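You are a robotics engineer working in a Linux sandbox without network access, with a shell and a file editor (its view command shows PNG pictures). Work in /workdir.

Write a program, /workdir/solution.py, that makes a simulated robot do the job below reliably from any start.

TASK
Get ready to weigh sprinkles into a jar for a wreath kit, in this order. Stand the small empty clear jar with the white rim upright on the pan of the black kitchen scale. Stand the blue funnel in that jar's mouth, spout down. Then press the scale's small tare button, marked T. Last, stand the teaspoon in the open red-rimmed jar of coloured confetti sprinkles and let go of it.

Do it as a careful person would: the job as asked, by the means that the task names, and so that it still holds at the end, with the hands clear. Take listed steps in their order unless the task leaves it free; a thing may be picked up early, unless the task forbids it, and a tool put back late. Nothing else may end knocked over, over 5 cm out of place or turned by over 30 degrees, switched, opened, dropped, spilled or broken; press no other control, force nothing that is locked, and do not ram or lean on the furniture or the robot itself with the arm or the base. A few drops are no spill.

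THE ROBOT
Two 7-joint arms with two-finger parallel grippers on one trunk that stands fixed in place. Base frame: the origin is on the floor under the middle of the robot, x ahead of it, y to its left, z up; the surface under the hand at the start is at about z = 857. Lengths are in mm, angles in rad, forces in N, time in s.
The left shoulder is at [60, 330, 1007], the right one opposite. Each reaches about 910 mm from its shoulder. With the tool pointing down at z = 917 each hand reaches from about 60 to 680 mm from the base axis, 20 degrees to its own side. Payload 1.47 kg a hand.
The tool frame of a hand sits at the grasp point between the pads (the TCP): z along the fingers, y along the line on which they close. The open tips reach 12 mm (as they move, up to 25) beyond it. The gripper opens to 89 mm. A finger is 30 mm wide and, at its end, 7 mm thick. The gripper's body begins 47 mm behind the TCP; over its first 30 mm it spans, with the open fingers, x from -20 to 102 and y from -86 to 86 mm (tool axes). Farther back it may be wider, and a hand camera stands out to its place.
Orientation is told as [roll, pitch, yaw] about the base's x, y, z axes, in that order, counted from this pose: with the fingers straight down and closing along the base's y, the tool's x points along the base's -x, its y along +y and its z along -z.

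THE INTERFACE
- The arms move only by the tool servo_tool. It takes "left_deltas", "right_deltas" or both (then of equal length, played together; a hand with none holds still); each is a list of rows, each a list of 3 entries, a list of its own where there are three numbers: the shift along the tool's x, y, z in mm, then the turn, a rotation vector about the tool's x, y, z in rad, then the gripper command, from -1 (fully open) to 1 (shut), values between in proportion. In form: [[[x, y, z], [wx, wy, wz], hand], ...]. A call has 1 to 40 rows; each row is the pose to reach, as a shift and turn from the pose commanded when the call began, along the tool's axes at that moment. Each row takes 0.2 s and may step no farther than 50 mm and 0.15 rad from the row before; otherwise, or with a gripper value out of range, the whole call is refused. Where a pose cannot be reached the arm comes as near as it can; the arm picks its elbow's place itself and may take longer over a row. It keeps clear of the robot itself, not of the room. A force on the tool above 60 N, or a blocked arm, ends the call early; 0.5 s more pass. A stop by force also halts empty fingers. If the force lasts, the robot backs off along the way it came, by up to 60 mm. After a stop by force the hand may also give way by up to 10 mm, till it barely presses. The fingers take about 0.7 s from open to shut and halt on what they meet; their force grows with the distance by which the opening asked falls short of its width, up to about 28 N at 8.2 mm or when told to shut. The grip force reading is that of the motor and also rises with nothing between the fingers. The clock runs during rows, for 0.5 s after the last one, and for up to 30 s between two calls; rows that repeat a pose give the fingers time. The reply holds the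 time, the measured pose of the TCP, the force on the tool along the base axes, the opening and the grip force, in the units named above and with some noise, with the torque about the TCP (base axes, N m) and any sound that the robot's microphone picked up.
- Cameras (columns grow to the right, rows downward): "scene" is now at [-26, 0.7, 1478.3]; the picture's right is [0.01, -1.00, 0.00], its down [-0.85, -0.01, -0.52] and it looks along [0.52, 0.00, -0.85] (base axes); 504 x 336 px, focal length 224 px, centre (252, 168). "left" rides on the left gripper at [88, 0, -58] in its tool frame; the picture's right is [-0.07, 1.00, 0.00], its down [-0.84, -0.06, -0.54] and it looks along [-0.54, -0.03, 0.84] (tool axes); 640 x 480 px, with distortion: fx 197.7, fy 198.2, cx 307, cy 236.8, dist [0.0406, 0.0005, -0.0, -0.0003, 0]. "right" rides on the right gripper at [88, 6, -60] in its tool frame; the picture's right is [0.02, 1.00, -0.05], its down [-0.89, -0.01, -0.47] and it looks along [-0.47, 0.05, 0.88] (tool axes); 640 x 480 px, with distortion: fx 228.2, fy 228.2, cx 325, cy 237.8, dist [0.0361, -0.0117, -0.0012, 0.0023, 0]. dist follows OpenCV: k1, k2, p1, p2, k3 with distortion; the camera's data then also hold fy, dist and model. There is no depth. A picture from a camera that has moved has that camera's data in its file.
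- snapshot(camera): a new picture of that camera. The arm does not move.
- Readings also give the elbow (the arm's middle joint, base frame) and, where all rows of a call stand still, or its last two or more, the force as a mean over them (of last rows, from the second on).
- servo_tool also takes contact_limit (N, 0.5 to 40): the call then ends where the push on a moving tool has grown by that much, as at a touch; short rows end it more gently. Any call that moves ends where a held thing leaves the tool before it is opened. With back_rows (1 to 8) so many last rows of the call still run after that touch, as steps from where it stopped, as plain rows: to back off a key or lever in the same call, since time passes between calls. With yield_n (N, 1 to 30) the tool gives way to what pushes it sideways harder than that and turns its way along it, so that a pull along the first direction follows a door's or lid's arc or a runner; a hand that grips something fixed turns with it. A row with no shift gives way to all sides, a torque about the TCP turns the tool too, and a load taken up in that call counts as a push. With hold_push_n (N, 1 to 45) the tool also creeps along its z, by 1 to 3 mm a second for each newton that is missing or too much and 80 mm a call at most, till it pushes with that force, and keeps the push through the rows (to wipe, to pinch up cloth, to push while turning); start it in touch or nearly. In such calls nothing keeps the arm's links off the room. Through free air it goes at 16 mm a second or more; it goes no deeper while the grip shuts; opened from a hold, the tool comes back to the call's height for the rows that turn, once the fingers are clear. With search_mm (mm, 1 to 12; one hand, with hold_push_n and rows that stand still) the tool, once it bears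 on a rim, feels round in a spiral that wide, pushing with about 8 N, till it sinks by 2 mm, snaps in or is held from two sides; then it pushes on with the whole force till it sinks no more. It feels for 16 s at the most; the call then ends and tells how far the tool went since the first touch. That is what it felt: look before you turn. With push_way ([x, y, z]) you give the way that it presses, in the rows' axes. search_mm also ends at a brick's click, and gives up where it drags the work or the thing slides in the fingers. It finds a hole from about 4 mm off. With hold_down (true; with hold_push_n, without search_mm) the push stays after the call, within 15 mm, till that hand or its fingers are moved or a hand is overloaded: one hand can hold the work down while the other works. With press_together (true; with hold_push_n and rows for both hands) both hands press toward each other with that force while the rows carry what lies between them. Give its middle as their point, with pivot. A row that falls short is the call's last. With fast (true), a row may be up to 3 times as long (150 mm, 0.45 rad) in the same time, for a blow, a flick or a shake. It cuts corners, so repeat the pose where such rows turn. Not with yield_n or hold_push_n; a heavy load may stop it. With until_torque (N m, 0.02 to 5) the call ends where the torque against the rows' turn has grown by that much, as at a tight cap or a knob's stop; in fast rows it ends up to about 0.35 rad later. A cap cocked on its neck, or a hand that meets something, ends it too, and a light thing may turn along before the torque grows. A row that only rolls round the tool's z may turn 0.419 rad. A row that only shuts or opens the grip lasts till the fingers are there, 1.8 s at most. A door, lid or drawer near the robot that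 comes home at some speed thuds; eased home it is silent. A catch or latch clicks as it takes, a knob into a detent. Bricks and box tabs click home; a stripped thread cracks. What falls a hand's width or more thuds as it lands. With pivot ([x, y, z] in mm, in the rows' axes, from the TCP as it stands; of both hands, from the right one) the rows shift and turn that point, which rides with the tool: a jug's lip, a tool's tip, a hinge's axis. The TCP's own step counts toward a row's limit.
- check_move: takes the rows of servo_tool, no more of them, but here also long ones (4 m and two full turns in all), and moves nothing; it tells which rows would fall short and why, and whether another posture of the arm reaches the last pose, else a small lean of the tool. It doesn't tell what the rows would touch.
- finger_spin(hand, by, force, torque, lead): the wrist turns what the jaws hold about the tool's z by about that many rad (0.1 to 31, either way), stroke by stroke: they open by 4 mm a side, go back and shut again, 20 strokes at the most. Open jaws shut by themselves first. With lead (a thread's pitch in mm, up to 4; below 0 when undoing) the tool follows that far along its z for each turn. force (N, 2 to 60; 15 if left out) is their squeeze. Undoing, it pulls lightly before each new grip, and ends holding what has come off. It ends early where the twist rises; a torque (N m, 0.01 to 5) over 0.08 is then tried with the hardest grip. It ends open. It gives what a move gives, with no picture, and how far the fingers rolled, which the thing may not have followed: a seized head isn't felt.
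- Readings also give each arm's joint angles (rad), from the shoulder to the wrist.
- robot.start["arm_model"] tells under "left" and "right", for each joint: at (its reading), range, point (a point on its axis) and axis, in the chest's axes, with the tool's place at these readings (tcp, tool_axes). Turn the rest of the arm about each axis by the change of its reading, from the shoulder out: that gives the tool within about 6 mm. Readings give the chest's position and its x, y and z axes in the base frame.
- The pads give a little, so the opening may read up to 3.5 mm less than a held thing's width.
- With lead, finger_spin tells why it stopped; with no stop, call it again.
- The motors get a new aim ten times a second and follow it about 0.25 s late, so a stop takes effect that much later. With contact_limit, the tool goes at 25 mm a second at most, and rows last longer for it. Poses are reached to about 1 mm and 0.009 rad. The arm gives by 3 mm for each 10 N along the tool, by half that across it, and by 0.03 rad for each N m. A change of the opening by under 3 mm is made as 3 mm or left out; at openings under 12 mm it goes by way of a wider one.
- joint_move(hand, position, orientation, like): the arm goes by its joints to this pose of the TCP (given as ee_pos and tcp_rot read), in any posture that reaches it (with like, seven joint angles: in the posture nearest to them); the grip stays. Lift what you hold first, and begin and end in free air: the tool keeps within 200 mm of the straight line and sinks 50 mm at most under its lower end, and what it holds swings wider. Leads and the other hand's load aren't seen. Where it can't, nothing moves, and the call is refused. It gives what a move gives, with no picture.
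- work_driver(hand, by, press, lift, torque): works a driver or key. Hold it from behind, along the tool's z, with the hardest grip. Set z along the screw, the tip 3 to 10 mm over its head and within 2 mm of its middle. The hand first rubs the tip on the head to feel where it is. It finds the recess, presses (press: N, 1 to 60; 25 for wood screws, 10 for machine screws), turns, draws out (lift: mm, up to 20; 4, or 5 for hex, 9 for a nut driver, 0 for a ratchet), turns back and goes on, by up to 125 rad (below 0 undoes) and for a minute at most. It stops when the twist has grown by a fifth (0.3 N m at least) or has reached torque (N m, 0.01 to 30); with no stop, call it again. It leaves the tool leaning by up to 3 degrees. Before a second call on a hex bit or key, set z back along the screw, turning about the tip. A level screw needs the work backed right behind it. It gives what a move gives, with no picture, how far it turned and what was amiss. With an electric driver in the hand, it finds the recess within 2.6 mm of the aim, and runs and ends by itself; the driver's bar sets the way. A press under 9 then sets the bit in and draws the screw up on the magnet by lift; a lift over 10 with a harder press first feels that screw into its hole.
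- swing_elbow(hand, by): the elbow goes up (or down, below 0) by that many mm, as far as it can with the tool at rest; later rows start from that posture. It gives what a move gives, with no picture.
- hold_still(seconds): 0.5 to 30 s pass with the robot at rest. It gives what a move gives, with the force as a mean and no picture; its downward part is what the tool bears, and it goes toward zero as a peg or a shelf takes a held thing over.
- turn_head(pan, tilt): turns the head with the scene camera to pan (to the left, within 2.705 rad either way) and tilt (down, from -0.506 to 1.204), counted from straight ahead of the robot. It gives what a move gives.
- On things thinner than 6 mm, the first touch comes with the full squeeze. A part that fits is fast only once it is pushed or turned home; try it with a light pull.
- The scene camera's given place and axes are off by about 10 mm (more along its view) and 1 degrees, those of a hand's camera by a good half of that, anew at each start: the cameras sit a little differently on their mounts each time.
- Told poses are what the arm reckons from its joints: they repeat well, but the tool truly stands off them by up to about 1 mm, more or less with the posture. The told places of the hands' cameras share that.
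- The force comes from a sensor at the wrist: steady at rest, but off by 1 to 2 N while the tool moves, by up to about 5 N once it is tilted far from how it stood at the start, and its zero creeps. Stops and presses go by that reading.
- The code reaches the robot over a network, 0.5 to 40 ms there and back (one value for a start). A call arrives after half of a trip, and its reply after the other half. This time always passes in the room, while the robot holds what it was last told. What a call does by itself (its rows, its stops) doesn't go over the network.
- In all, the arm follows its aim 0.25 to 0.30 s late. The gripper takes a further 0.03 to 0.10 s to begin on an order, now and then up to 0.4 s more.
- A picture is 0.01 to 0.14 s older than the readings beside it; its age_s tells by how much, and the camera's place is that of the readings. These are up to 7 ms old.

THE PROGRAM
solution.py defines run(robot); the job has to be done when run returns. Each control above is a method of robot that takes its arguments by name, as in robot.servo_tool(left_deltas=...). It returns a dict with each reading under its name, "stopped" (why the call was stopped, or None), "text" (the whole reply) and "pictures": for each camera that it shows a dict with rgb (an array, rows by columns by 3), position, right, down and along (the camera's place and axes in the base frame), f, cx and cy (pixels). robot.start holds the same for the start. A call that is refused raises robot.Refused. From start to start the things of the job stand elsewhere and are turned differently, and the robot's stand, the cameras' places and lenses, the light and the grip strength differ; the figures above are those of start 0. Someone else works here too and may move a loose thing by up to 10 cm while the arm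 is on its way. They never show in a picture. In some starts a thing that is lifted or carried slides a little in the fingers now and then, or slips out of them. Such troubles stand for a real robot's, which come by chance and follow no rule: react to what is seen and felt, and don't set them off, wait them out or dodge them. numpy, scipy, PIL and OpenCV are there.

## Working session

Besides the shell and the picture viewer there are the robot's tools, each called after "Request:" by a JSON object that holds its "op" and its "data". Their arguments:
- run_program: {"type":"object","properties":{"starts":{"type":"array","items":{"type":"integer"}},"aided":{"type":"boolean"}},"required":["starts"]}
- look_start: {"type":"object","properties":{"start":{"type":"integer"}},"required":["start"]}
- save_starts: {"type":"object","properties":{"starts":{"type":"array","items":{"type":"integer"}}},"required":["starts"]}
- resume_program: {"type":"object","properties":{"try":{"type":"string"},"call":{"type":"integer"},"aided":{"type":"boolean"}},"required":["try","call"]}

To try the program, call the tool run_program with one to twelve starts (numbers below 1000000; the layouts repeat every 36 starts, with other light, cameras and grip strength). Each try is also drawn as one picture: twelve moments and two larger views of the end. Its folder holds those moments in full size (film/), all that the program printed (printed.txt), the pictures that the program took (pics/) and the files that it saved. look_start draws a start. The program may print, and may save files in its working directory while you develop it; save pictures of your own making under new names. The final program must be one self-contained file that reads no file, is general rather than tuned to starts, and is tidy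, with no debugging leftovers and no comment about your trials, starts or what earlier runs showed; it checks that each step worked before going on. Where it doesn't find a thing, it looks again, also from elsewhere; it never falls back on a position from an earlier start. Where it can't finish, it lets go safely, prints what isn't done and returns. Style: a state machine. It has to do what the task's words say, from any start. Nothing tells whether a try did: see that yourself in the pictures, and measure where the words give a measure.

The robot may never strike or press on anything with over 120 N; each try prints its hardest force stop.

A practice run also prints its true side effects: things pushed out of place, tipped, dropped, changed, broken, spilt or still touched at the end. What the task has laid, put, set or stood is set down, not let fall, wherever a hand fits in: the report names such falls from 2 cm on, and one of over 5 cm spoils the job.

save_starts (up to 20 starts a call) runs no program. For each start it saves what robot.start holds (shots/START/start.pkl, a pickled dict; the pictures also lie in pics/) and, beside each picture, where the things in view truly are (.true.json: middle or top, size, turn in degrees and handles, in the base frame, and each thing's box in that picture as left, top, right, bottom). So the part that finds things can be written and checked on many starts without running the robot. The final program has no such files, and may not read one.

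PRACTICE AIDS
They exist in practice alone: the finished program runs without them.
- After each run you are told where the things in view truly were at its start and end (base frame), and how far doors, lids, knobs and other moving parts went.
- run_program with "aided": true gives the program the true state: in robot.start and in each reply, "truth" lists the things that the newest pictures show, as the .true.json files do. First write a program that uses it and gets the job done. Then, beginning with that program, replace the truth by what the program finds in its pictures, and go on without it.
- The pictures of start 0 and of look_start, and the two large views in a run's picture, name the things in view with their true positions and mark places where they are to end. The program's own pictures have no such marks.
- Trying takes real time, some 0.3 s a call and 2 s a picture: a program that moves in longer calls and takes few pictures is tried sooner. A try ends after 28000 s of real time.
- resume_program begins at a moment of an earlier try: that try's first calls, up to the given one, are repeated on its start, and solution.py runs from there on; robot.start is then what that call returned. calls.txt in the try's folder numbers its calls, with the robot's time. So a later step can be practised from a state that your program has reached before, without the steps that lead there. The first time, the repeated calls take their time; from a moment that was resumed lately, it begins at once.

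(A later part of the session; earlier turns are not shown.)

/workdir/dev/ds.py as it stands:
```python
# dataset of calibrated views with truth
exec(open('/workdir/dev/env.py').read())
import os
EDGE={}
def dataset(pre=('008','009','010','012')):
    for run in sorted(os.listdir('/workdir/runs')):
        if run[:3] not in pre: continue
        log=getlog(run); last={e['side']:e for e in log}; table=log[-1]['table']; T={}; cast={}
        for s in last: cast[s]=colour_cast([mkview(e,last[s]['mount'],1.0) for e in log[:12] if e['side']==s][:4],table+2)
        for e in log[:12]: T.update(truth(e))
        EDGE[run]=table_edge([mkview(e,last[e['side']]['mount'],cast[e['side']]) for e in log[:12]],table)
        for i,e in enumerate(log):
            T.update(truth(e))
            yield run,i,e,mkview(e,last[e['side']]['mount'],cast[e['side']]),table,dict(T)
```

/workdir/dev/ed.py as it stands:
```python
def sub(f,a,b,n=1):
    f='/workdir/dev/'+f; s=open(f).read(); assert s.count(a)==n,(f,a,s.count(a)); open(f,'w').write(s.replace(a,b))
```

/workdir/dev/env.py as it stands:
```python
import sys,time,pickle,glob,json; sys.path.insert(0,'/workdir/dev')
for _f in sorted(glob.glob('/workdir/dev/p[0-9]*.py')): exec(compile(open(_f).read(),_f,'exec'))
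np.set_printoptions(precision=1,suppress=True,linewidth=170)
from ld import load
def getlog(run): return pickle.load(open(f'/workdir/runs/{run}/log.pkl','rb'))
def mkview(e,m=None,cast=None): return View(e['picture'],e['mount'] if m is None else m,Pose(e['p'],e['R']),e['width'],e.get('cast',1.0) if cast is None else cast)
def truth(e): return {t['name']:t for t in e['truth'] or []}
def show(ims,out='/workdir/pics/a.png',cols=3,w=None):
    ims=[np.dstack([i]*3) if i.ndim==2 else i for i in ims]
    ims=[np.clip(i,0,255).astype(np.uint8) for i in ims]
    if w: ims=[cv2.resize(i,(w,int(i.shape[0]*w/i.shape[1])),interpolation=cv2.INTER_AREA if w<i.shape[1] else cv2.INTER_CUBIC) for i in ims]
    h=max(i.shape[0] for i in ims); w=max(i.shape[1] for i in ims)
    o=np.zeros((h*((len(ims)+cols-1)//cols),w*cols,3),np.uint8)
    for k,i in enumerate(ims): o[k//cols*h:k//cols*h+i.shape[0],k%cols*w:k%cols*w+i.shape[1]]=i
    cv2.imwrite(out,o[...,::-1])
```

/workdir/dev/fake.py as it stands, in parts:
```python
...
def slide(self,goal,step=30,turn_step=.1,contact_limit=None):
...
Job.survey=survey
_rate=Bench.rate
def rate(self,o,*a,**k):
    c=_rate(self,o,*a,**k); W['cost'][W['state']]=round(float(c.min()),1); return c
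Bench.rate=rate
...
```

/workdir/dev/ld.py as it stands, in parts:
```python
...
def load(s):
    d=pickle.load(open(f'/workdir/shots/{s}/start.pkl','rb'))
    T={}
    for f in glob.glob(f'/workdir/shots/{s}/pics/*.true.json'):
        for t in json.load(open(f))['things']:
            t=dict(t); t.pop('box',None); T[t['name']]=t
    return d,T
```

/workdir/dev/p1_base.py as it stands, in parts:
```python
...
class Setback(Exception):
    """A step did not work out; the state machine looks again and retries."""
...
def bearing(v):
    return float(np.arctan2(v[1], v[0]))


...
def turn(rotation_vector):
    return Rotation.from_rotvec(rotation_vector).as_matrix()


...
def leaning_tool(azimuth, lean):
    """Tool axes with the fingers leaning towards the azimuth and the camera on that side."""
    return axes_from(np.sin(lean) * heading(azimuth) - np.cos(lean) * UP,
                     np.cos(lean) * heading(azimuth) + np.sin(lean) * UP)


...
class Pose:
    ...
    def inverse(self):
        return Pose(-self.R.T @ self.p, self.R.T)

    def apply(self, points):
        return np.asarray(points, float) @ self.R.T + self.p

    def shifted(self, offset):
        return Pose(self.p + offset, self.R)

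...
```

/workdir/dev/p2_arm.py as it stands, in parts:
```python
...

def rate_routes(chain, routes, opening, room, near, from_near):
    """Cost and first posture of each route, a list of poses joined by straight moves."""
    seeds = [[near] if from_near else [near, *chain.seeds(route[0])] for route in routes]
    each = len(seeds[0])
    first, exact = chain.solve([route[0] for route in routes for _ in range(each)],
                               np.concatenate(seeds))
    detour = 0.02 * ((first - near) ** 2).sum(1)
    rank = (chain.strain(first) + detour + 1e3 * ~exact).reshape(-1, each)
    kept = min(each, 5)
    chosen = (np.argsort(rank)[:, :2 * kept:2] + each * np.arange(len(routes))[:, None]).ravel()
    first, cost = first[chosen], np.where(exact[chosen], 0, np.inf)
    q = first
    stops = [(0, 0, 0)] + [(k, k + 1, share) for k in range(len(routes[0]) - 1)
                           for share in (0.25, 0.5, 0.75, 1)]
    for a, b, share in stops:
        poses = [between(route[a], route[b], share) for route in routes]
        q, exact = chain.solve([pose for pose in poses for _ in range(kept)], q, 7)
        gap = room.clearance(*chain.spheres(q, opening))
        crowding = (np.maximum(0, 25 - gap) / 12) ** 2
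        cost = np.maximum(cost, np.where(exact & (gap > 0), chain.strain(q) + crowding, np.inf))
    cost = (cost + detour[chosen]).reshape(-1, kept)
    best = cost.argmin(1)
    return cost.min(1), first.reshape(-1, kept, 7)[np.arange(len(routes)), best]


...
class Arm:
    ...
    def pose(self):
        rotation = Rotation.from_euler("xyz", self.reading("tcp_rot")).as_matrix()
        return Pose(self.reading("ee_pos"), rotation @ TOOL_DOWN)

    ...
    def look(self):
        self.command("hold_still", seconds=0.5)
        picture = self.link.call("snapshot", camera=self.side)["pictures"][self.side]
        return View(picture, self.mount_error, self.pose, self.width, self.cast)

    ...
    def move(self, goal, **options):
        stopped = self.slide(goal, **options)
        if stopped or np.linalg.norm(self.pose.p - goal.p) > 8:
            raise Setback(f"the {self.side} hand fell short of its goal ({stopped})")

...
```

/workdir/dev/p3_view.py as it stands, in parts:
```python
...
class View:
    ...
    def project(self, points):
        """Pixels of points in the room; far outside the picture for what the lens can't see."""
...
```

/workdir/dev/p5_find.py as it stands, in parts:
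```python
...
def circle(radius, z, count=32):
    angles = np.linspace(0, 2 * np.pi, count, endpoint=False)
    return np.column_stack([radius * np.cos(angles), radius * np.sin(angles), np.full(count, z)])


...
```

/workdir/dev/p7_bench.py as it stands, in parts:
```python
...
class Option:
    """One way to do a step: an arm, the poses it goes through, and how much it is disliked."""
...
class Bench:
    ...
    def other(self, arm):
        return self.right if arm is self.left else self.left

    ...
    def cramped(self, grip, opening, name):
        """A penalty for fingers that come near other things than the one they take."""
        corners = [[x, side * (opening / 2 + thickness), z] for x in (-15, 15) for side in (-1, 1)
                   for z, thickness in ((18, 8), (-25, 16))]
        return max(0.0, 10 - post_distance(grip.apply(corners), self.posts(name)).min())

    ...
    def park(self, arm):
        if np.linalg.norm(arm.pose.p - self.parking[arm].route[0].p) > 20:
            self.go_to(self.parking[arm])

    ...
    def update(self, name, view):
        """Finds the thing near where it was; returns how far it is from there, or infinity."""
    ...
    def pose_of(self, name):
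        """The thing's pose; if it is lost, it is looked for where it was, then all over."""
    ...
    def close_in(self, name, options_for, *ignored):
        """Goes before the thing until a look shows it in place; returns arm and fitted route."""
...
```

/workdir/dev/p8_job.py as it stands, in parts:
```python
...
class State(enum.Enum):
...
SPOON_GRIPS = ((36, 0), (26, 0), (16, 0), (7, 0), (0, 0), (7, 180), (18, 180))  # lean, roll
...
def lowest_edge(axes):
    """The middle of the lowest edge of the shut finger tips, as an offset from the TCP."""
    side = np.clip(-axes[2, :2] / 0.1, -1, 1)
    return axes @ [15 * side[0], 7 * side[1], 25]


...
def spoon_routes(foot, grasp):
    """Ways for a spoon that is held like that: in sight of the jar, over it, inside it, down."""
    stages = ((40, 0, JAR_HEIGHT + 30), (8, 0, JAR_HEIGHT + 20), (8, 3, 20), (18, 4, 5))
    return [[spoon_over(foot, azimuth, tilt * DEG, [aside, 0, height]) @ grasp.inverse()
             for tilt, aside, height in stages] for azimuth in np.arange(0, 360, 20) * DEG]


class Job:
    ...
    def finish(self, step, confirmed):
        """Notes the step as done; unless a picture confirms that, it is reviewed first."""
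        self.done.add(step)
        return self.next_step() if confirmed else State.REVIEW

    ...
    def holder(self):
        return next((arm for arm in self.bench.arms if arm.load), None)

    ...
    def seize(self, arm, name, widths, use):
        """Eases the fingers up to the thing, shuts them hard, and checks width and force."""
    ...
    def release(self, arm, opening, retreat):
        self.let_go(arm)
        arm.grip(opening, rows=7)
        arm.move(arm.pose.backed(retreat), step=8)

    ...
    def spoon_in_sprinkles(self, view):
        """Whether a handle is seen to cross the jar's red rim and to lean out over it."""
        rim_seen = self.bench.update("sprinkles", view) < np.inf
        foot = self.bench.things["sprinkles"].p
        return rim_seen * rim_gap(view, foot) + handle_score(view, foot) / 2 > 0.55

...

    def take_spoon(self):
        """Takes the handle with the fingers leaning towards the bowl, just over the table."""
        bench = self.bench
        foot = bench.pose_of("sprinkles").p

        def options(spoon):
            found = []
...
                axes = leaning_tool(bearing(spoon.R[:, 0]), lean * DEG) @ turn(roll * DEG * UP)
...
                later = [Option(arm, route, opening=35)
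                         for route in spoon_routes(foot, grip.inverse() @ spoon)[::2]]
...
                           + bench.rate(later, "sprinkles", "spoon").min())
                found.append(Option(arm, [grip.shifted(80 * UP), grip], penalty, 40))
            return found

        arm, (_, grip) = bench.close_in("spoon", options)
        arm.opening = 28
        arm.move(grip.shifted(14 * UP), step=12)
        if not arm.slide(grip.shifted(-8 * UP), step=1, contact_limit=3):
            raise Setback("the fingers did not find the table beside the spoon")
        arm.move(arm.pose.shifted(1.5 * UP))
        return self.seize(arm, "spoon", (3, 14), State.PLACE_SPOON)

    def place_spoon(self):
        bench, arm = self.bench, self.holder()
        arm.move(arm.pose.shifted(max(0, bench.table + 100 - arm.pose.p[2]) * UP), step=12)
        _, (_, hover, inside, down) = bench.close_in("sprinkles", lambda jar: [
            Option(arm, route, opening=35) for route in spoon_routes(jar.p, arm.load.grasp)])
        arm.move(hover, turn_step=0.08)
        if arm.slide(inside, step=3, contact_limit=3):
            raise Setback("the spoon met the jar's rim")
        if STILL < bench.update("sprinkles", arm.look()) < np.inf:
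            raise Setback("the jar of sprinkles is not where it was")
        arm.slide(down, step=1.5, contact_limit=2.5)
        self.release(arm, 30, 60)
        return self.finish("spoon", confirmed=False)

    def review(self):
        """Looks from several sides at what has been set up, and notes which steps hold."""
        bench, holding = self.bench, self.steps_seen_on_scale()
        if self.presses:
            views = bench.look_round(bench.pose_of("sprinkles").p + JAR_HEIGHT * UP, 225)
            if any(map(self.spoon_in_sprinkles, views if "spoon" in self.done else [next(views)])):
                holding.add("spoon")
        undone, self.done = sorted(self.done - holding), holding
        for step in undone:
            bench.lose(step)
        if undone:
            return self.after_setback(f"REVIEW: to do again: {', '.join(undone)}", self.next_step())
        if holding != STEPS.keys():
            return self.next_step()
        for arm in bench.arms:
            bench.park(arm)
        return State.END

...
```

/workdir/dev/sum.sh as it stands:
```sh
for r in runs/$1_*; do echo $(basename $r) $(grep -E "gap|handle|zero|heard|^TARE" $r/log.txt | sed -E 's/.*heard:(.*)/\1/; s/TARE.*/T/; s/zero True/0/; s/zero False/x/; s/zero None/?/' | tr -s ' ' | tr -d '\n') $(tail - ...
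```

Request:
{"op": "run_program", "data": {"starts": [42,43,45,46,47,48], "aided": true}}

```text
start 42: the program ran to its end; ended at 294 s after 172 calls; force stops 0; side effects: none; picture: runs/023_start42/film.png
truly, at the start (base frame, mm): empty kit jar middle [626.0, 211.0, 891.0], turned 100.0 degrees; kitchen scale pan top [590.0, -184.0, 879.0], turned -95.0 degrees; funnel middle [307.0, -225.0, 922.0], turned -54.0 degrees; kitchen scale tare button middle [481.0, -231.0, 880.0], slid to -0.0 (shut 0.0, open 2.0); teaspoon middle [300.0, -64.0, 866.0], turned 166.0 degrees; confetti sprinkles jar middle [312.0, 209.0, 889.0], turned 90.0 degrees; kitchen scale middle [572.0, -183.0, 870.0], turned -95.0 degrees
truly, at the end (base frame, mm): empty kit jar middle [600.0, -175.0, 909.0], turned 62.0 degrees; kitchen scale pan top [591.0, -184.0, 879.0], turned -95.0 degrees; funnel middle [604.0, -184.0, 946.0], turned -68.0 degrees; kitchen scale tare button middle [482.0, -231.0, 880.0], slid to -0.0 (shut 0.0, open 2.0); teaspoon middle [299.0, 233.0, 931.0], turned -61.0 degrees; confetti sprinkles jar middle [312.0, 210.0, 889.0], turned 90.0 degrees; red hat mesh square middle [627.0, -422.0, 886.0], its own corners [[494.0, -384.0, 922.0], [498.0, -465.0, 937.0], [760.0, -456.0, 940.0], [756.0, -369.0, 923.0]], 54% lying open; right mouse button middle [637.0, 555.0, 885.0], slid to -0.0 (shut 0.0, open 1.0); left mouse button middle [641.0, 527.0, 885.0], slid to -0.0 (shut 0.0, open 1.0); mesh square middle [669.0, -597.0, 886.0], its own corners [[533.0, -568.0, 922.0], [543.0, -648.0, 937.0], [804.0, -622.0, 940.0], [793.0, -535.0, 923.0]], 54% lying open; computer mouse middle [667.0, 544.0, 879.0], turned -84.0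 degrees
truly, parts that move: kitchen scale tare button slides from 0 (shut) to 2 (open) mm: -0 at the start, -0 to 1.6 on the way, -0 at the end; scroll wheel turns from 0 (shut) to 360 (open) degrees: 0 at the start, 0 to 0 on the way, 0 at the end; right mouse button slides from 0 (shut) to 1 (open) mm: -0 at the start, -0 to -0 on the way, -0 at the end; left mouse button slides from 0 (shut) to 1 (open) mm: -0 at the start, -0 to -0 on the way, -0 at the end; wire clip jaw turns from 0 (shut) to 30 (open) degrees: -0 at the start, -0 to -0 on the way, -0 at the end; wire clip jaw turns from 0 (shut) to 30 (open) degrees: -0 at the start, -0 to -0 on the way, -0 at the end; wire clip jaw turns from 0 (shut) to 30 (open) degrees: -0 at the start, -0 to -0 on the way, -0 at the end; wire clip jaw turns from 0 (shut) to 30 (open) degrees: -0 at the start, -0 to -0 on the way, -0 at the end

start 43: the program ran to its end; ended at 294 s after 168 calls; force stops 0; side effects: none; picture: runs/023_start43/film.png
truly, at the start (base frame, mm): empty kit jar middle [607.0, 334.0, 880.0], turned -68.0 degrees; kitchen scale pan top [609.0, -125.0, 868.0], turned -96.0 degrees; funnel middle [321.0, -375.0, 911.0], turned -91.0 degrees; kitchen scale tare button middle [500.0, -170.0, 869.0], slid to -0.0 (shut 0.0, open 2.0); teaspoon middle [315.0, -114.0, 855.0], turned -42.0 degrees; confetti sprinkles jar middle [263.0, 53.0, 878.0], turned 155.0 degrees; scroll wheel middle [634.0, 590.0, 871.0], turned to 0.0 degrees (shut 0.0, open 360.0); right mouse button middle [638.0, 605.0, 874.0], slid to -0.0 (shut 0.0, open 1.0); left mouse button middle [641.0, 577.0, 874.0], slid to -0.0 (shut 0.0, open 1.0); blue tub lid middle [587.0, 846.0, 906.0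], turned -80.0 degrees; kitchen scale middle [591.0, -123.0, 859.0], turned -96.0 degrees; computer mouse middle [668.0, 595.0, 869.0], turned -82.0 degrees
truly, at the end (base frame, mm): empty kit jar middle [621.0, -119.0, 898.0], turned -110.0 degrees; kitchen scale pan top [610.0, -125.0, 868.0], turned -96.0 degrees; funnel middle [628.0, -128.0, 935.0], turned -51.0 degrees; kitchen scale tare button middle [501.0, -170.0, 869.0], slid to -0.0 (shut 0.0, open 2.0); teaspoon middle [241.0, 70.0, 917.0], turned -38.0 degrees; confetti sprinkles jar middle [262.0, 53.0, 878.0], turned 155.0 degrees; left mouse button middle [641.0, 577.0, 874.0], slid to -0.0 (shut 0.0, open 1.0); right mouse button middle [638.0, 605.0, 874.0], slid to -0.0 (shut 0.0, open 1.0); red hat mesh square middle [650.0, -372.0, 875.0], its own corners [[516.0, -337.0, 911.0], [522.0, -417.0, 926.0], [784.0, -403.0, 929.0], [777.0, -316.0, 912.0]], 54% lying open; computer mouse middle [668.0, 595.0, 869.0], turned -82.0 degrees; mesh square middle [695.0, -545.0, 875.0], its own corners [[559.0, -520.0, 911.0], [571.0, -600.0, 926.0], [831.0, -567.0, 929.0], [818.0, -481.0, 912.0]], 54% lying open
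truly, parts that move: kitchen scale tare button slides from 0 (shut) to 2 (open) mm: -0 at the start, -0 to 1.8 on the way, -0 at the end; scroll wheel turns from 0 (shut) to 360 (open) degrees: 0 at the start, 0 to 0 on the way, 0 at the end; right mouse button slides from 0 (shut) to 1 (open) mm: -0 at the start, -0 to -0 on the way, -0 at the end; left mouse button slides from 0 (shut) to 1 (open) mm: -0 at the start, -0 to -0 on the way, -0 at the end; wire clip jaw turns from 0 (shut) to 30 (open) degrees: -0 at the start, -0 to -0 on the way, -0 at the end; pliers handle turns from 0 (shut) to 17 (open) degrees: -0 at the start, -0 to -0 on the way, -0 at the end; wire clip jaw turns from 0 (shut) to 30 (open) degrees: -0 at the start, -0 to -0 on the way, -0 at the end; wire clip jaw turns from 0 (shut) to 30 (open) degrees: -0 at the start, -0 to -0 on the way, -0 at the end

start 45: the program ran to its end; ended at 369 s after 226 calls; force stops 0; side effects: none; picture: runs/023_start45/film.png
truly, at the start (base frame, mm): empty kit jar middle [491.0, 85.0, 898.0], turned 37.0 degrees; kitchen scale pan top [530.0, -196.0, 886.0], turned -19.0 degrees; funnel middle [224.0, -272.0, 929.0], turned -68.0 degrees; kitchen scale tare button middle [549.0, -312.0, 887.0], slid to -0.0 (shut 0.0, open 2.0); teaspoon middle [324.0, -20.0, 873.0], turned -95.0 degrees; confetti sprinkles jar middle [348.0, 212.0, 896.0], turned -119.0 degrees; kitchen scale middle [524.0, -213.0, 877.0], turned -19.0 degrees
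truly, at the end (base frame, mm): empty kit jar middle [526.0, -184.0, 916.0], turned -9.0 degrees; kitchen scale pan top [530.0, -196.0, 886.0], turned -19.0 degrees; funnel middle [530.0, -192.0, 953.0], turned -59.0 degrees; kitchen scale tare button middle [549.0, -312.0, 887.0], slid to -0.0 (shut 0.0, open 2.0); teaspoon middle [328.0, 228.0, 935.0], turned -36.0 degrees; confetti sprinkles jar middle [348.0, 213.0, 896.0], turned -119.0 degrees; red hat mesh square middle [554.0, -477.0, 893.0], its own corners [[423.0, -430.0, 929.0], [423.0, -511.0, 945.0], [684.0, -520.0, 947.0], [685.0, -433.0, 930.0]], 54% lying open; mesh square middle [584.0, -654.0, 893.0], its own corners [[450.0, -617.0, 929.0], [455.0, -697.0, 945.0], [717.0, -688.0, 947.0], [712.0, -601.0, 930.0]], 54% lying open; scroll wheel middle [624.0, 482.0, 890.0], turned to 0.0 degrees (shut 0.0, open 360.0); right mouse button middle [628.0, 497.0, 892.0], slid to -0.0 (shut 0.0, open 1.0); left mouse button middle [630.0, 468.0, 892.0], slid to -0.0 (shut 0.0, open 1.0); computer mouse middle [658.0, 484.0, 887.0], turned -88.0 degrees; wire clip middle [672.0, 414.0, 874.0], turned 69.0 degrees; wire clip jaw middle [671.0, 391.0, 878.0], turned to -0.0 degrees (shut 0.0, open 30.0); kitchen scale middle [524.0, -213.0, 877.0], turned -19.0 degrees; wooden dowel middle [701.0, 529.0, 885.0], turned 151.0 degrees
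truly, parts that move: kitchen scale tare button slides from 0 (shut) to 2 (open) mm: -0 at the start, -0 to 0.3 on the way, -0 at the end; scroll wheel turns from 0 (shut) to 360 (open) degrees: 0 at the start, 0 to 0 on the way, 0 at the end; right mouse button slides from 0 (shut) to 1 (open) mm: -0 at the start, -0 to -0 on the way, -0 at the end; left mouse button slides from 0 (shut) to 1 (open) mm: -0 at the start, -0 to -0 on the way, -0 at the end; wire clip jaw turns from 0 (shut) to 30 (open) degrees: -0 at the start, -0 to -0 on the way, -0 at the end; wire clip jaw turns from 0 (shut) to 30 (open) degrees: -0 at the start, -0 to -0 on the way, -0 at the end; wire clip jaw turns from 0 (shut) to 30 (open) degrees: -0 at the start, -0 to -0 on the way, -0 at the end
PLACE_JAR: the jar slipped from the left hand
PLACE_SPOON: the spoon slipped from the left hand

start 46: the program ran to its end; ended at 303 s after 176 calls; force stops 0; side effects: none; picture: runs/023_start46/film.png
truly, at the start (base frame, mm): empty kit jar middle [617.0, 21.0, 886.0], turned -38.0 degrees; kitchen scale pan top [599.0, -155.0, 874.0], turned 20.0 degrees; funnel middle [345.0, -407.0, 916.0], turned -62.0 degrees; kitchen scale tare button middle [687.0, -233.0, 875.0], slid to -0.0 (shut 0.0, open 2.0); teaspoon middle [401.0, -9.0, 861.0], turned 34.0 degrees; confetti sprinkles jar middle [361.0, 339.0, 884.0], turned -68.0 degrees; kitchen scale middle [606.0, -171.0, 865.0], turned 20.0 degrees
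truly, at the end (base frame, mm): empty kit jar middle [594.0, -148.0, 904.0], turned -52.0 degrees; kitchen scale pan top [600.0, -155.0, 874.0], turned 20.0 degrees; funnel middle [595.0, -156.0, 940.0], turned -81.0 degrees; teaspoon middle [340.0, 322.0, 923.0], turned 40.0 degrees; confetti sprinkles jar middle [361.0, 339.0, 884.0], turned -68.0 degrees; left mouse button middle [653.0, 534.0, 880.0], slid to -0.0 (shut 0.0, open 1.0); right mouse button middle [650.0, 563.0, 880.0], slid to -0.0 (shut 0.0, open 1.0); red hat mesh square middle [652.0, -415.0, 881.0], its own corners [[518.0, -378.0, 917.0], [523.0, -459.0, 932.0], [785.0, -447.0, 934.0], [779.0, -360.0, 918.0]], 54% lying open; computer mouse middle [680.0, 552.0, 874.0], turned -83.0 degrees
truly, parts that move: kitchen scale tare button slides from 0 (shut) to 2 (open) mm: -0 at the start, -0 to 1.7 on the way, -0 at the end; scroll wheel turns from 0 (shut) to 360 (open) degrees: 0 at the start, 0 to 0 on the way, 0 at the end; left mouse button slides from 0 (shut) to 1 (open) mm: -0 at the start, -0 to -0 on the way, -0 at the end; right mouse button slides from 0 (shut) to 1 (open) mm: -0 at the start, -0 to -0 on the way, -0 at the end; wire clip jaw turns from 0 (shut) to 30 (open) degrees: -0 at the start, -0 to -0 on the way, -0 at the end

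start 47: the program ran to its end; ended at 289 s after 175 calls; force stops 0; side effects: none; picture: runs/023_start47/film.png
truly, at the start (base frame, mm): empty kit jar middle [552.0, 232.0, 884.0], turned -12.0 degrees; kitchen scale pan top [575.0, -78.0, 872.0], turned 174.0 degrees; funnel middle [336.0, -130.0, 914.0], turned -59.0 degrees; kitchen scale tare button middle [531.0, 31.0, 873.0], slid to -0.0 (shut 0.0, open 2.0); teaspoon middle [243.0, 152.0, 859.0], turned -131.0 degrees; confetti sprinkles jar middle [367.0, 412.0, 882.0], turned -97.0 degrees; kitchen scale middle [577.0, -60.0, 863.0], turned 174.0 degrees
truly, at the end (base frame, mm): empty kit jar middle [585.0, -90.0, 902.0], turned -41.0 degrees; kitchen scale pan top [575.0, -78.0, 872.0], turned 174.0 degrees; funnel middle [591.0, -98.0, 938.0], turned -56.0 degrees; kitchen scale tare button middle [531.0, 31.0, 873.0], slid to -0.0 (shut 0.0, open 2.0); teaspoon middle [346.0, 429.0, 922.0], turned -39.0 degrees; confetti sprinkles jar middle [367.0, 412.0, 882.0], turned -97.0 degrees; left mouse button middle [566.0, 636.0, 878.0], slid to -0.0 (shut 0.0, open 1.0); scroll wheel middle [558.0, 649.0, 875.0], turned to 0.0 degrees (shut 0.0, open 360.0); right mouse button middle [561.0, 664.0, 878.0], slid to -0.0 (shut 0.0, open 1.0); wire clip jaw middle [620.0, 567.0, 864.0], turned to -0.0 degrees (shut 0.0, open 30.0); computer mouse middle [592.0, 656.0, 872.0], turned -78.0 degrees; wire clip middle [628.0, 569.0, 865.0], turned -97.0 degrees; wire clip middle [617.0, 589.0, 859.0], turned 78.0 degrees; wire clip jaw middle [626.0, 591.0, 859.0], turned to -0.0 degrees (shut 0.0, open 30.0); wire clip middle [638.0, 610.0, 859.0], turned 81.0 degrees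; wire clip jaw middle [646.0, 613.0, 859.0], turned to -0.0 degrees (shut 0.0, open 30.0)
truly, parts that move: kitchen scale tare button slides from 0 (shut) to 2 (open) mm: -0 at the start, -0 to 0.4 on the way, -0 at the end; left mouse button slides from 0 (shut) to 1 (open) mm: -0 at the start, -0 to -0 on the way, -0 at the end; scroll wheel turns from 0 (shut) to 360 (open) degrees: 0 at the start, 0 to 0 on the way, 0 at the end; right mouse button slides from 0 (shut) to 1 (open) mm: -0 at the start, -0 to -0 on the way, -0 at the end; wire clip jaw turns from 0 (shut) to 30 (open) degrees: -0 at the start, -0 to -0 on the way, -0 at the end; wire clip jaw turns from 0 (shut) to 30 (open) degrees: -0 at the start, -0 to -0 on the way, -0 at the end; wire clip jaw turns from 0 (shut) to 30 (open) degrees: -0 at the start, -0 to -0 on the way, -0 at the end; wire clip jaw turns from 0 (shut) to 30 (open) degrees: -0 at the start, -0 to -0 on the way, -0 at the end

start 48: the program ran to its end; ended at 283 s after 162 calls; force stops 0; side effects: none; picture: runs/023_start48/film.png
truly, at the start (base frame, mm): empty kit jar middle [702.0, 221.0, 898.0], turned 87.0 degrees; kitchen scale pan top [603.0, -205.0, 886.0], turned 154.0 degrees; funnel middle [363.0, -345.0, 928.0], turned 91.0 degrees; kitchen scale tare button middle [599.0, -88.0, 887.0], slid to -0.0 (shut 0.0, open 2.0); teaspoon middle [350.0, 13.0, 873.0], turned -53.0 degrees; confetti sprinkles jar middle [356.0, 314.0, 896.0], turned -28.0 degrees; kitchen scale middle [611.0, -189.0, 877.0], turned 154.0 degrees
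truly, at the end (base frame, mm): empty kit jar middle [609.0, -218.0, 916.0], turned 53.0 degrees; kitchen scale pan top [603.0, -206.0, 886.0], turned 154.0 degrees; funnel middle [598.0, -217.0, 952.0], turned 173.0 degrees; kitchen scale tare button middle [599.0, -88.0, 887.0], slid to -0.0 (shut 0.0, open 2.0); teaspoon middle [328.0, 313.0, 934.0], turned 1.0 degrees; confetti sprinkles jar middle [354.0, 314.0, 896.0], turned -29.0 degrees; red hat mesh square middle [636.0, -445.0, 893.0], its own corners [[506.0, -396.0, 929.0], [504.0, -477.0, 944.0], [766.0, -489.0, 946.0], [768.0, -402.0, 930.0]], 54% lying open; mesh square middle [663.0, -622.0, 893.0], its own corners [[530.0, -583.0, 929.0], [533.0, -663.0, 944.0], [795.0, -658.0, 946.0], [792.0, -571.0, 930.0]], 54% lying open
truly, parts that move: kitchen scale tare button slides from 0 (shut) to 2 (open) mm: -0 at the start, -0 to -0 on the way, -0 at the end; wire clip jaw turns from 0 (shut) to 30 (open) degrees: -0 at the start, -0 to -0 on the way, -0 at the end; left mouse button slides from 0 (shut) to 1 (open) mm: -0 at the start, -0 to -0 on the way, -0 at the end; right mouse button slides from 0 (shut) to 1 (open) mm: -0 at the start, -0 to -0 on the way, -0 at the end; pliers handle turns from 0 (shut) to 17 (open) degrees: -0 at the start, -0 to -0 on the way, -0 at the end; wire clip jaw turns from 0 (shut) to 30 (open) degrees: -0 at the start, -0 to -0 on the way, -0 at the end; wire clip jaw turns from 0 (shut) to 30 (open) degrees: -0 at the start, -0 to -0 on the way, -0 at the end; wire clip jaw turns from 0 (shut) to 30 (open) degrees: -0 at the start, -0 to -0 on the way, -0 at the end
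```

```bash
cd /workdir && sh dev/sum.sh 023; for r in 021_start9 022_start45 023_start45; do sed -n 3,10p runs/$r/log.txt | cut -c1-140; done; grep -A12 "^TAKE_SPOON" runs/023_start45/log.txt | cut -c1-150 | grep -E "stop|inhand|plan"; grep -h -A8 "^PLACE_SPOON" runs/023_start4[2368]/log.txt | grep -E "stop|inhand" | cut -c1-140
```

```text
023_start42 xT click 0 0 gap 0.60 handle 0.58 tilt0 tilt180 tilt68
023_start43 xT click 0 0 gap 0.35 handle 0.50 tilt0 tilt180 tilt56
023_start45 0 xT click ? 0 gap 0.15 handle 0.12 thud 0 gap 0.15 handle 0.13 0 gap 0.44 handle 1.00 tilt0 tilt180 tilt63
023_start46 T click ? 0 gap 0.09 handle 0.12 0 gap 0.51 handle 0.96 tilt0 tilt180 tilt60
023_start47 xT click ? 0 gap 0.21 handle 0.21 0 gap 0.76 handle 1.00 tilt0 tilt180 tilt61
023_start48 T click 0 0 gap 0.38 handle 0.60 tilt0 tilt180 tilt59
TAKE_JAR t60.6 call50
   plan l az-48 lean32 cam-48 pen0.2 q[ 0.5 -0.4 -0.   2.6 -0.   0.4  0. ]
   look#12 l [447.2 110.  983.1] w80.0 f0.0 Fz-0.1 
     update moved 0.5 score 1.37 jar@[490.4  85.2 898.4] err[-0.6  0.2  0.4] tilt0
PLACE_JAR t93.0 call58
   plan l az-48 lean32 cam-47 pen0.0 q[ 0.5 -0.1  0.   2.6  0.   0.1 -0. ]
   stop call60 t96.0 [500.2, 2.3, 946.6] stopped in row 5 (left hand): the held thing left the tool; the commanded p
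  SETBACK the jar slipped from the left hand
TAKE_JAR t63.9 call51
   plan l az-48 lean32 cam-48 pen0.2 q[ 0.5 -0.4 -0.   2.6 -0.   0.4  0. ]
   look#12 l [447.3 110.8 983.1] w79.9 f0.2 Fz-0.3 
     update moved 0.3 score 1.23 jar@[491.1  85.7 898.7] err[0.1 0.7 0.7] tilt0
PLACE_JAR t98.8 call59
   plan l az-48 lean32 cam-49 pen0.0 q[ 0.5 -0.1  0.   2.6 -0.   0.1  0. ]
   look#13 l [ 525.6 -184.2  948.1] w51.6 f27.5 Fz-0.5 jar@[ 525.9 -184.3  944.4] err[-0.1  0.7  0.4] tilt0 inhand[-1.4  0.2  3.9]
     update moved 0.0 score 1.23 scale@[ 523.6 -213.6  877.7] err[-0.4 -0.6  0.7] tilt0
TAKE_JAR t62.0 call51
   plan l az-48 lean32 cam-48 pen0.2 q[ 0.5 -0.4 -0.   2.6 -0.   0.4  0. ]
   look#12 l [447.7 110.9 983.4] w79.9 f0.2 Fz-0.2 
     update moved 0.5 score 1.24 jar@[491.1  85.4 898.5] err[0.1 0.4 0.5] tilt0
PLACE_JAR t95.4 call59
   plan l az-48 lean32 cam-48 pen0.0 q[ 0.5 -0.1  0.   2.6 -0.   0.1  0. ]
   stop call61 t98.3 [502.1, 1.9, 947.0] stopped in row 5 (left hand): the held thing left the tool; the commanded p
  SETBACK the jar slipped from the left hand
   plan l az-94 lean26 cam-94 pen0.0 q[ 0.9 -0.4 -0.1  2.5  0.5  0.8 -1.2]
   stop call168 t277.9 [327.5, 1.3, 895.4] stopped in row 16 (left hand): the force on the tool changed by as much as 
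   plan l az140 lean46 cam-40 pen0.0 q[ 0.5 -0.3 -0.   2.2 -0.1  1.7 -0.2]
   stop call173 t285.3 [326.5, 1.7, 1110.7] stopped in row 6 (left hand): the held thing left the tool; the commanded p heard: thud
   plan r az9 lean25 cam9 pen0.3 q[ 0.  -0.5  0.1  2.   0.1  1.1 -0.1]
   plan l az-53 lean25 cam-53 pen0.2 q[ 0.9 -0.6  0.   2.4  0.   0.8 -0. ]
   plan l az-112 lean26 cam-112 pen0.0 q[ 0.8 -0.3 -0.2  2.4  0.5  1.  -1.6]
   stop call197 t322.9 [326.6, 35.6, 895.4] stopped in row 17 (left hand): the force on the tool changed by as much as 
   plan l az140 lean46 cam-40 pen0.0 q[ 0.5 -0.3 -0.   2.2 -0.1  1.7 -0.2]
   look#36 l [ 317.9  237.9 1038.6] w7.3 f28.2 Fz0.1 spoon@[ 312.8  241.9 1010.1] err[-0.2 -0.1  1.1] tilt52 inhand[ 6.2 -0.  29.6]
   look#37 l [358.2 204.7 976.9] w7.3 f27.9 Fz0.4 spoon@[342.3 217.7 956.1] err[ 0.3 -0.3  1.1] tilt84 inhand[ 6.3  0.2 29.6]
   look#27 l [ 292.9  244.  1032.3] w7.2 f28.0 Fz0.0 spoon@[ 290.2  248.4 1003.7] err[ 1.2 -1.6  0.7] tilt54 inhand[ 5.5  0.3 29.7]
   look#28 l [318.2 199.2 970.2] w7.2 f27.9 Fz0.1 spoon@[308.3 216.  948.7] err[ 1.3 -2.  -1.3] tilt86 inhand[ 4.6  0.2 29.4]
   look#27 l [ 233.5   76.3 1021.2] w7.2 f28.0 Fz-0.7 spoon@[229.3  80.2 992.9] err[ 2.3 -0.8 -1.1] tilt50 inhand[ 3.6  0.6 28.1]
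   look#28 l [272.8  43.3 959.4] w7.2 f27.6 Fz-1.1 spoon@[257.6  56.3 938.5] err[ 1.6 -0.7 -2.5] tilt82 inhand[ 3.1  0.2 28.3]
   look#28 l [ 330.2  312.7 1027.2] w7.1 f27.8 Fz0.1 spoon@[325.5 309.4 997.6] err[-0.5  0.4 -0.4] tilt50 inhand[ 6.8  0.4 28.9]
   look#29 l [371.2 346.9 965.6] w7.1 f28.2 Fz0.0 spoon@[355.4 333.9 943.5] err[ 0.4 -0.1 -0.5] tilt82 inhand[ 6.3 -0.6 29.2]
   look#26 l [ 321.2  313.7 1038.7] w7.2 f27.8 Fz-0.1 spoon@[ 315.2  313.3 1009.3] err[-0.8 -0.7  0.3] tilt50 inhand[ 7.1 -0.3 29.3]
   look#27 l [369.6 314.5 976.1] w7.2 f27.6 Fz-0.1 spoon@[349.  314.1 954.4] err[-0.   0.1  1.4] tilt82 inhand[ 7.4  0.4 30.1]
```

```bash
cd /workdir && cat > dev/t16.py <<'EOF'
exec(open('/workdir/dev/ds.py').read())
ims=[]
for run,i,e,v,table,T in dataset(('023',)):
    if e['tag']=='place_spoon':
        sp=v.tool@Pose(e['load'][1],e['load'][2]); im=(255*(v.rgb/255.)**.7).astype(np.uint8)
        for p in v.project(sp.apply(SPOON.parts[1][:,0])): cv2.circle(im,tuple(np.rint(p).astype(int)),1,(0,255,255),-1)
        ims.append(im[70:350,200:440])
show(ims,cols=6)
EOF
python dev/t16.py
```

```text
(no output)
```

View /workdir/pics/a.png

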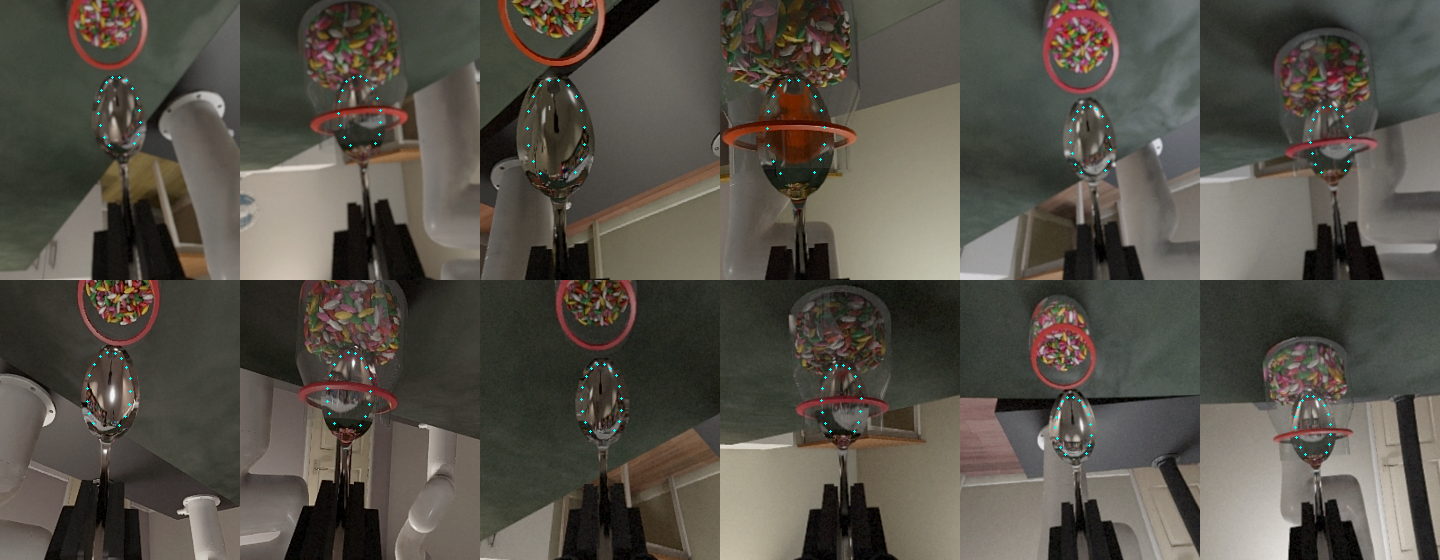

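```bash
cd /workdir && for r in runs/02[23]_*; do awk '/^PLACE_SPOON/{f=1} /^REVIEW|^RECOVER/{f=0} f&&/update/{printf "%s/%s ",$3,$5} f&&/stop/{printf "stop "} END{printf "| "}' $r/log.txt; done
```

```text
0.3/1.54 2.4/1.22 | 0.7/1.49 1.2/1.41 | 1.4/1.88 inf/0.70 | 1.5/1.77 0.6/1.34 | 1.1/1.57 0.9/1.25 | 1.3/1.56 2.3/1.50 stop | stop 1.0/1.53 0.6/1.56 | stop 0.7/1.67 2.2/1.32 | 1.2/1.53 0.3/1.46 | stop 0.8/1.46 0.9/1.32 | 0.8/2.00 inf/0.54 | 0.4/1.94 inf/0.22 | stop 0.8/1.64 inf/0.10 | 1.0/1.76 inf/0.77 | 0.7/1.89 inf/0.17 | 4.6/2.00 inf/0.04 | 
```

```bash
cd /workdir/dev && cat > /tmp/e.py <<'EOF'
from ed import sub
import re
s=open('p8_job.py').read()
a=s.index('    def take_spoon(self):'); b=s.index('    def review(self):')
s=s[:a]+'''    def take_spoon(self):
        """Takes the handle with the fingers leaning towards the bowl, just over the table."""
        bench = self.bench
        foot = bench.pose_of("sprinkles").p

        def options(spoon):
            for arm, (lean, roll) in itertools.product(bench.arms, SPOON_GRIPS):
                axes = leaning_tool(bearing(spoon.R[:, 0]), lean * DEG) @ turn(roll * DEG * UP)
                grip = Pose(spoon.apply([-21, 0, 0]) - lowest_edge(axes), axes)
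                later = [Option(arm, route, opening=35)
                         for route in spoon_routes(foot, grip.inverse() @ spoon)[::2]]
                penalty = (abs(lean - 26) / 12 + bench.cramped(grip, 28, "spoon")
                           + bench.rate(later, "sprinkles", "spoon").min())
                yield Option(arm, [grip.shifted(80 * UP), grip], penalty, 40)

        arm, (_, grip) = bench.close_in("spoon", options)
        arm.opening = 28
        arm.move(grip.shifted(14 * UP), step=12)
        if not arm.slide(grip.shifted(-8 * UP), step=1, contact_limit=3):
            raise Setback("the fingers did not find the table beside the spoon")
        arm.move(arm.pose.shifted(1.5 * UP))
        return self.seize(arm, "spoon", (3, 14), State.PLACE_SPOON)

    def place_spoon(self):
        """Carries the spoon to the sprinkles, straight if the arm can, and lowers it into them."""
        bench, arm = self.bench, self.holder()

        def tip_height():
            return (arm.pose @ arm.load.grasp).apply(SPOON_TIP)[2] - bench.table

        def options(jar, *lead_in):
            return [Option(arm, [*lead_in, *route], turn_between(arm.pose, route[0]), 35)
                    for route in spoon_routes(jar.p, arm.load.grasp)]

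        arm.move(arm.pose.shifted(max(0, JAR_HEIGHT + 30 - tip_height()) * UP), step=12)
        straight = options(bench.pose_of("sprinkles"), arm.pose)
        costs = bench.rate(straight, from_here=True)
        if costs.min() < 6:
            bench.park(bench.other(arm))
            arm.move(straight[np.argmin(costs)].route[1], step=20)
        _, (_, hover, entered, down) = bench.close_in("sprinkles", options)
        arm.move(hover, turn_step=0.08)
        if arm.slide(entered, step=3, contact_limit=3):
            raise Setback("the spoon met the jar's rim")
        if STILL < bench.update("sprinkles", arm.look()) < np.inf:
            raise Setback("the jar of sprinkles is not where it was")
        arm.slide(down, step=1.5, contact_limit=2.5)
        if tip_height() > 24:
            raise Setback("the spoon did not go down into the sprinkles")
        self.release(arm, 30, 60)
        return self.finish("spoon", confirmed=False)

'''+s[b:]
open('p8_job.py','w').write(s)
sub('p8_job.py','(8, 3, 20), (18, 4, 5))','(8, 1, 45), (18, 4, 5))')
sub('p8_job.py','in sight of the jar, over it, inside it, down."""','in sight of the jar, over it, just in, down."""')
sub('p8_job.py','/ 2 > 0.55','/ 2 > 0.52')
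sub('p2_arm.py','''def rate_routes(''','''def turn_between(a, b):
    return float(Rotation.from_matrix(a.R.T @ b.R).magnitude())


def rate_routes(''')
EOF
PYTHONPATH=. python /tmp/e.py; cd ..; sed -i 's/^_rate=Bench.rate/_sw=Arm.swing_to\ndef sw(s,*a):\n    if s.load: W["cost"]["swing"]=9\n    return _sw(s,*a)\nArm.swing_to=sw\n_rate=Bench.rate/' dev/fake.py; python dev/fake.py "range(0,60)" | cut -c1-150
```

```text
1 ok (5, 'take_jar') {'swing': 9} sca[586 -59]52 jar[726  90]152 fun[ 384 -326]-162 spo[230 163]-166 spr[302 378]109 6s
2 ok (5, 'take_jar') {'swing': 9} sca[ 551 -179]-67 jar[494 212]-98 fun[ 253 -467]99 spo[346  89]54 spr[328 321]152 6s
4 ok (5, 'take_jar') {'swing': 9} sca[ 647 -140]-9 jar[491 215]136 fun[ 379 -420]-46 spo[325 221]172 spr[327 378]-6 5s
5 ok (5, 'take_jar') {'swing': 9} sca[ 614 -234]-179 jar[587  45]117 fun[ 380 -363]54 spo[354  44]-72 spr[278 153]-72 5s
6 ok (5, 'take_jar') {'swing': 9} sca[ 590 -171]133 jar[571 374]-132 fun[ 353 -358]-115 spo[ 247 -109]-54 spr[222 469]-62 5s
8 ok (5, 'take_jar') {'swing': 9} sca[560 -52]115 jar[682 325]141 fun[ 304 -340]39 spo[313 -35]93 spr[266  93]-67 5s
9 ok (5, 'take_jar') {'swing': 9} sca[ 636 -181]-143 jar[679 260]-30 fun[ 391 -122]10 spo[305  59]23 spr[221 398]-6 5s
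10 ok (5, 'take_jar') {'swing': 9} sca[ 648 -196]-62 jar[510 175]49 fun[ 356 -153]153 spo[402 191]122 spr[363 361]-62 5s
14 ok (5, 'take_jar') {'swing': 9} sca[ 631 -168]-107 jar[702 229]-163 fun[ 371 -203]168 spo[330 161]23 spr[381 353]144 5s
19 ok (5, 'take_jar') {'swing': 9} sca[573 -63]99 jar[486  90]-101 fun[ 375 -274]112 spo[394 231]157 spr[322 294]-103 5s
25 ok (5, 'take_jar') {'swing': 9} sca[ 540 -184]29 jar[636  46]-118 fun[ 265 -155]-104 spo[396  36]58 spr[456 308]-33 5s
26 ok (5, 'take_jar') {'swing': 9} sca[ 583 -191]24 jar[662 301]-163 fun[ 345 -422]-160 spo[257  67]123 spr[460 249]73 5s
27 ok (5, 'take_jar') {'swing': 9} sca[ 612 -176]44 jar[557 351]-76 fun[ 217 -410]106 spo[399  27]65 spr[435 435]109 5s
33 ok (5, 'take_jar') {'swing': 9} sca[ 577 -129]-33 jar[538 207]129 fun[ 370 -272]73 spo[320 -35]18 spr[248 164]6 5s
36 ok (5, 'take_jar') {'swing': 9} sca[ 540 -161]-38 jar[578 246]-176 fun[ 324 -139]89 spo[251  -1]147 spr[384 448]78 5s
38 ok (5, 'take_jar') {'swing': 9} sca[ 583 -188]-101 jar[641 351]14 fun[ 386 -291]158 spo[314 -77]26 spr[403 321]144 5s
39 ok (5, 'take_jar') {'swing': 9} sca[ 582 -130]-9 jar[684   9]-53 fun[ 271 -388]149 spo[368 183]-82 spr[347  83]138 5s
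41 ok (5, 'take_jar') {'swing': 9} sca[ 637 -207]-76 jar[738  -5]-156 fun[ 287 -206]-43 spo[284  -2]90 spr[432 367]-50 5s
42 ok (5, 'take_jar') {'swing': 9} sca[ 623 -153]-51 jar[658   0]-9 fun[ 371 -175]46 spo[308  14]-26 spr[380 394]160 5s
44 ok (5, 'take_jar') {'swing': 9} sca[ 532 -187]146 jar[731  28]-51 fun[ 248 -354]-116 spo[339 242]148 spr[454 444]-102 5s
46 ok (5, 'take_jar') {'swing': 9} sca[ 641 -220]98 jar[637 352]31 fun[ 343 -179]-176 spo[363 213]180 spr[418  26]-97 5s
48 ok (5, 'take_jar') {'swing': 9} sca[ 569 -124]-175 jar[657 234]-49 fun[ 335 -278]-82 spo[263 -89]31 spr[338 180]65 5s
49 ok (5, 'take_jar') {'swing': 9} sca[ 565 -125]141 jar[638 235]5 fun[374 -91]-177 spo[245 218]-135 spr[313 344]-24 5s
53 ok (7, 'take_jar') {'swing': 9} sca[624 -69]-106 jar[491 298]135 fun[ 231 -481]-112 spo[389 183]-179 spr[442 475]127 5s
54 ok (5, 'take_jar') {'swing': 9} sca[ 546 -139]29 jar[625  -3]164 fun[ 351 -438]-27 spo[397  55]-104 spr[255  83]-83 5s
58 ok (5, 'take_jar') {'swing': 9} sca[558 -72]88 jar[526 315]51 fun[ 277 -434]-170 spo[396  78]97 spr[457 202]94 5s
59 ok (5, 'take_jar') {'swing': 9} sca[ 529 -190]40 jar[563 107]69 fun[ 240 -132]-78 spo[346 -37]22 spr[380 454]-16 5s
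60 of 60
```

```bash
cd /workdir && sed 's/^    c=_rate(self,o,\*a,\*\*k); /    c=_rate(self,o,*a,**k)\n    if W["state"]=="place_spoon": b=o[np.argmin(c)]; print("  ",k,round(c.min(),1),round(b.penalty,1),b.arm.posture,b.posture-b.arm.posture)\n    /' dev/fake.py > /tmp/fake2.py && for s in 1 2 5 9; do python /tmp/fake2.py "[$s]" | grep "^  " | cut -c1-150; done
```

```text
   {'from_here': True} 1.9 1.7 [ 0.4 -0.5  0.   2.5  0.3  1.5 -2.5] [ 0.  0.  0. -0. -0.  0.  0.]
   {'from_here': False} 0.1 0.0 [-0.2 -0.8  0.2  2.6 -0.3  1.4 -1.5] [ 0.6  0.  -0.4 -0.  -0.3  0.2  0.3]
   {'from_here': True} 1.4 1.0 [ 0.8 -0.2  0.1  2.3 -0.4  1.3  2.1] [ 0. -0.  0.  0. -0.  0. -0.]
   {'from_here': False} 0.1 0.0 [ 0.6 -0.8 -0.6  2.5  0.   1.4  1.6] [-1.   0.2  0.7 -0.   0.5  0.1 -0.5]
   {'from_here': True} 1.0 0.9 [ 0.5 -0.5  0.2  2.6  0.6  0.7 -1. ] [ 0.  0.  0. -0. -0. -0.  0.]
   {'from_here': False} 0.0 0.0 [ 0.2 -0.5  0.4  2.3  0.   1.7 -0.5] [ 0.6  0.  -0.5 -0.  -0.1  0.   0.2]
   {'from_here': True} 1.4 0.9 [ 0.9 -0.4  0.2  2.5 -0.4  1.1  1.7] [-0.  0.  0. -0. -0.  0.  0.]
   {'from_here': False} 0.1 0.0 [ 0.7 -1.2 -0.6  2.5 -0.3  2.1  0.8] [-1.1  0.4  0.6  0.   0.3 -0.2 -0.8]
```

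```bash
cd /workdir/dev && cat > /tmp/e.py <<'EOF'
from ed import sub
sub('p2_arm.py','''    detour = 0.02 * ((first - near) ** 2).sum(1)
''','''    detour = 0.02 * ((first - near) ** 2).sum(1) + np.minimum(np.abs(first - near).max(1), 0.6)
''')
EOF
PYTHONPATH=. python /tmp/e.py; cd ..; python dev/fake.py "range(0,100)" | cut -c1-150
```

```text
81 ok (5, 'take_jar') {'take_spoon': 9.5} sca[ 575 -195]-32 jar[634 146]-179 fun[ 310 -451]100 spo[233 227]-102 spr[322 475]119 5s
100 of 100
```

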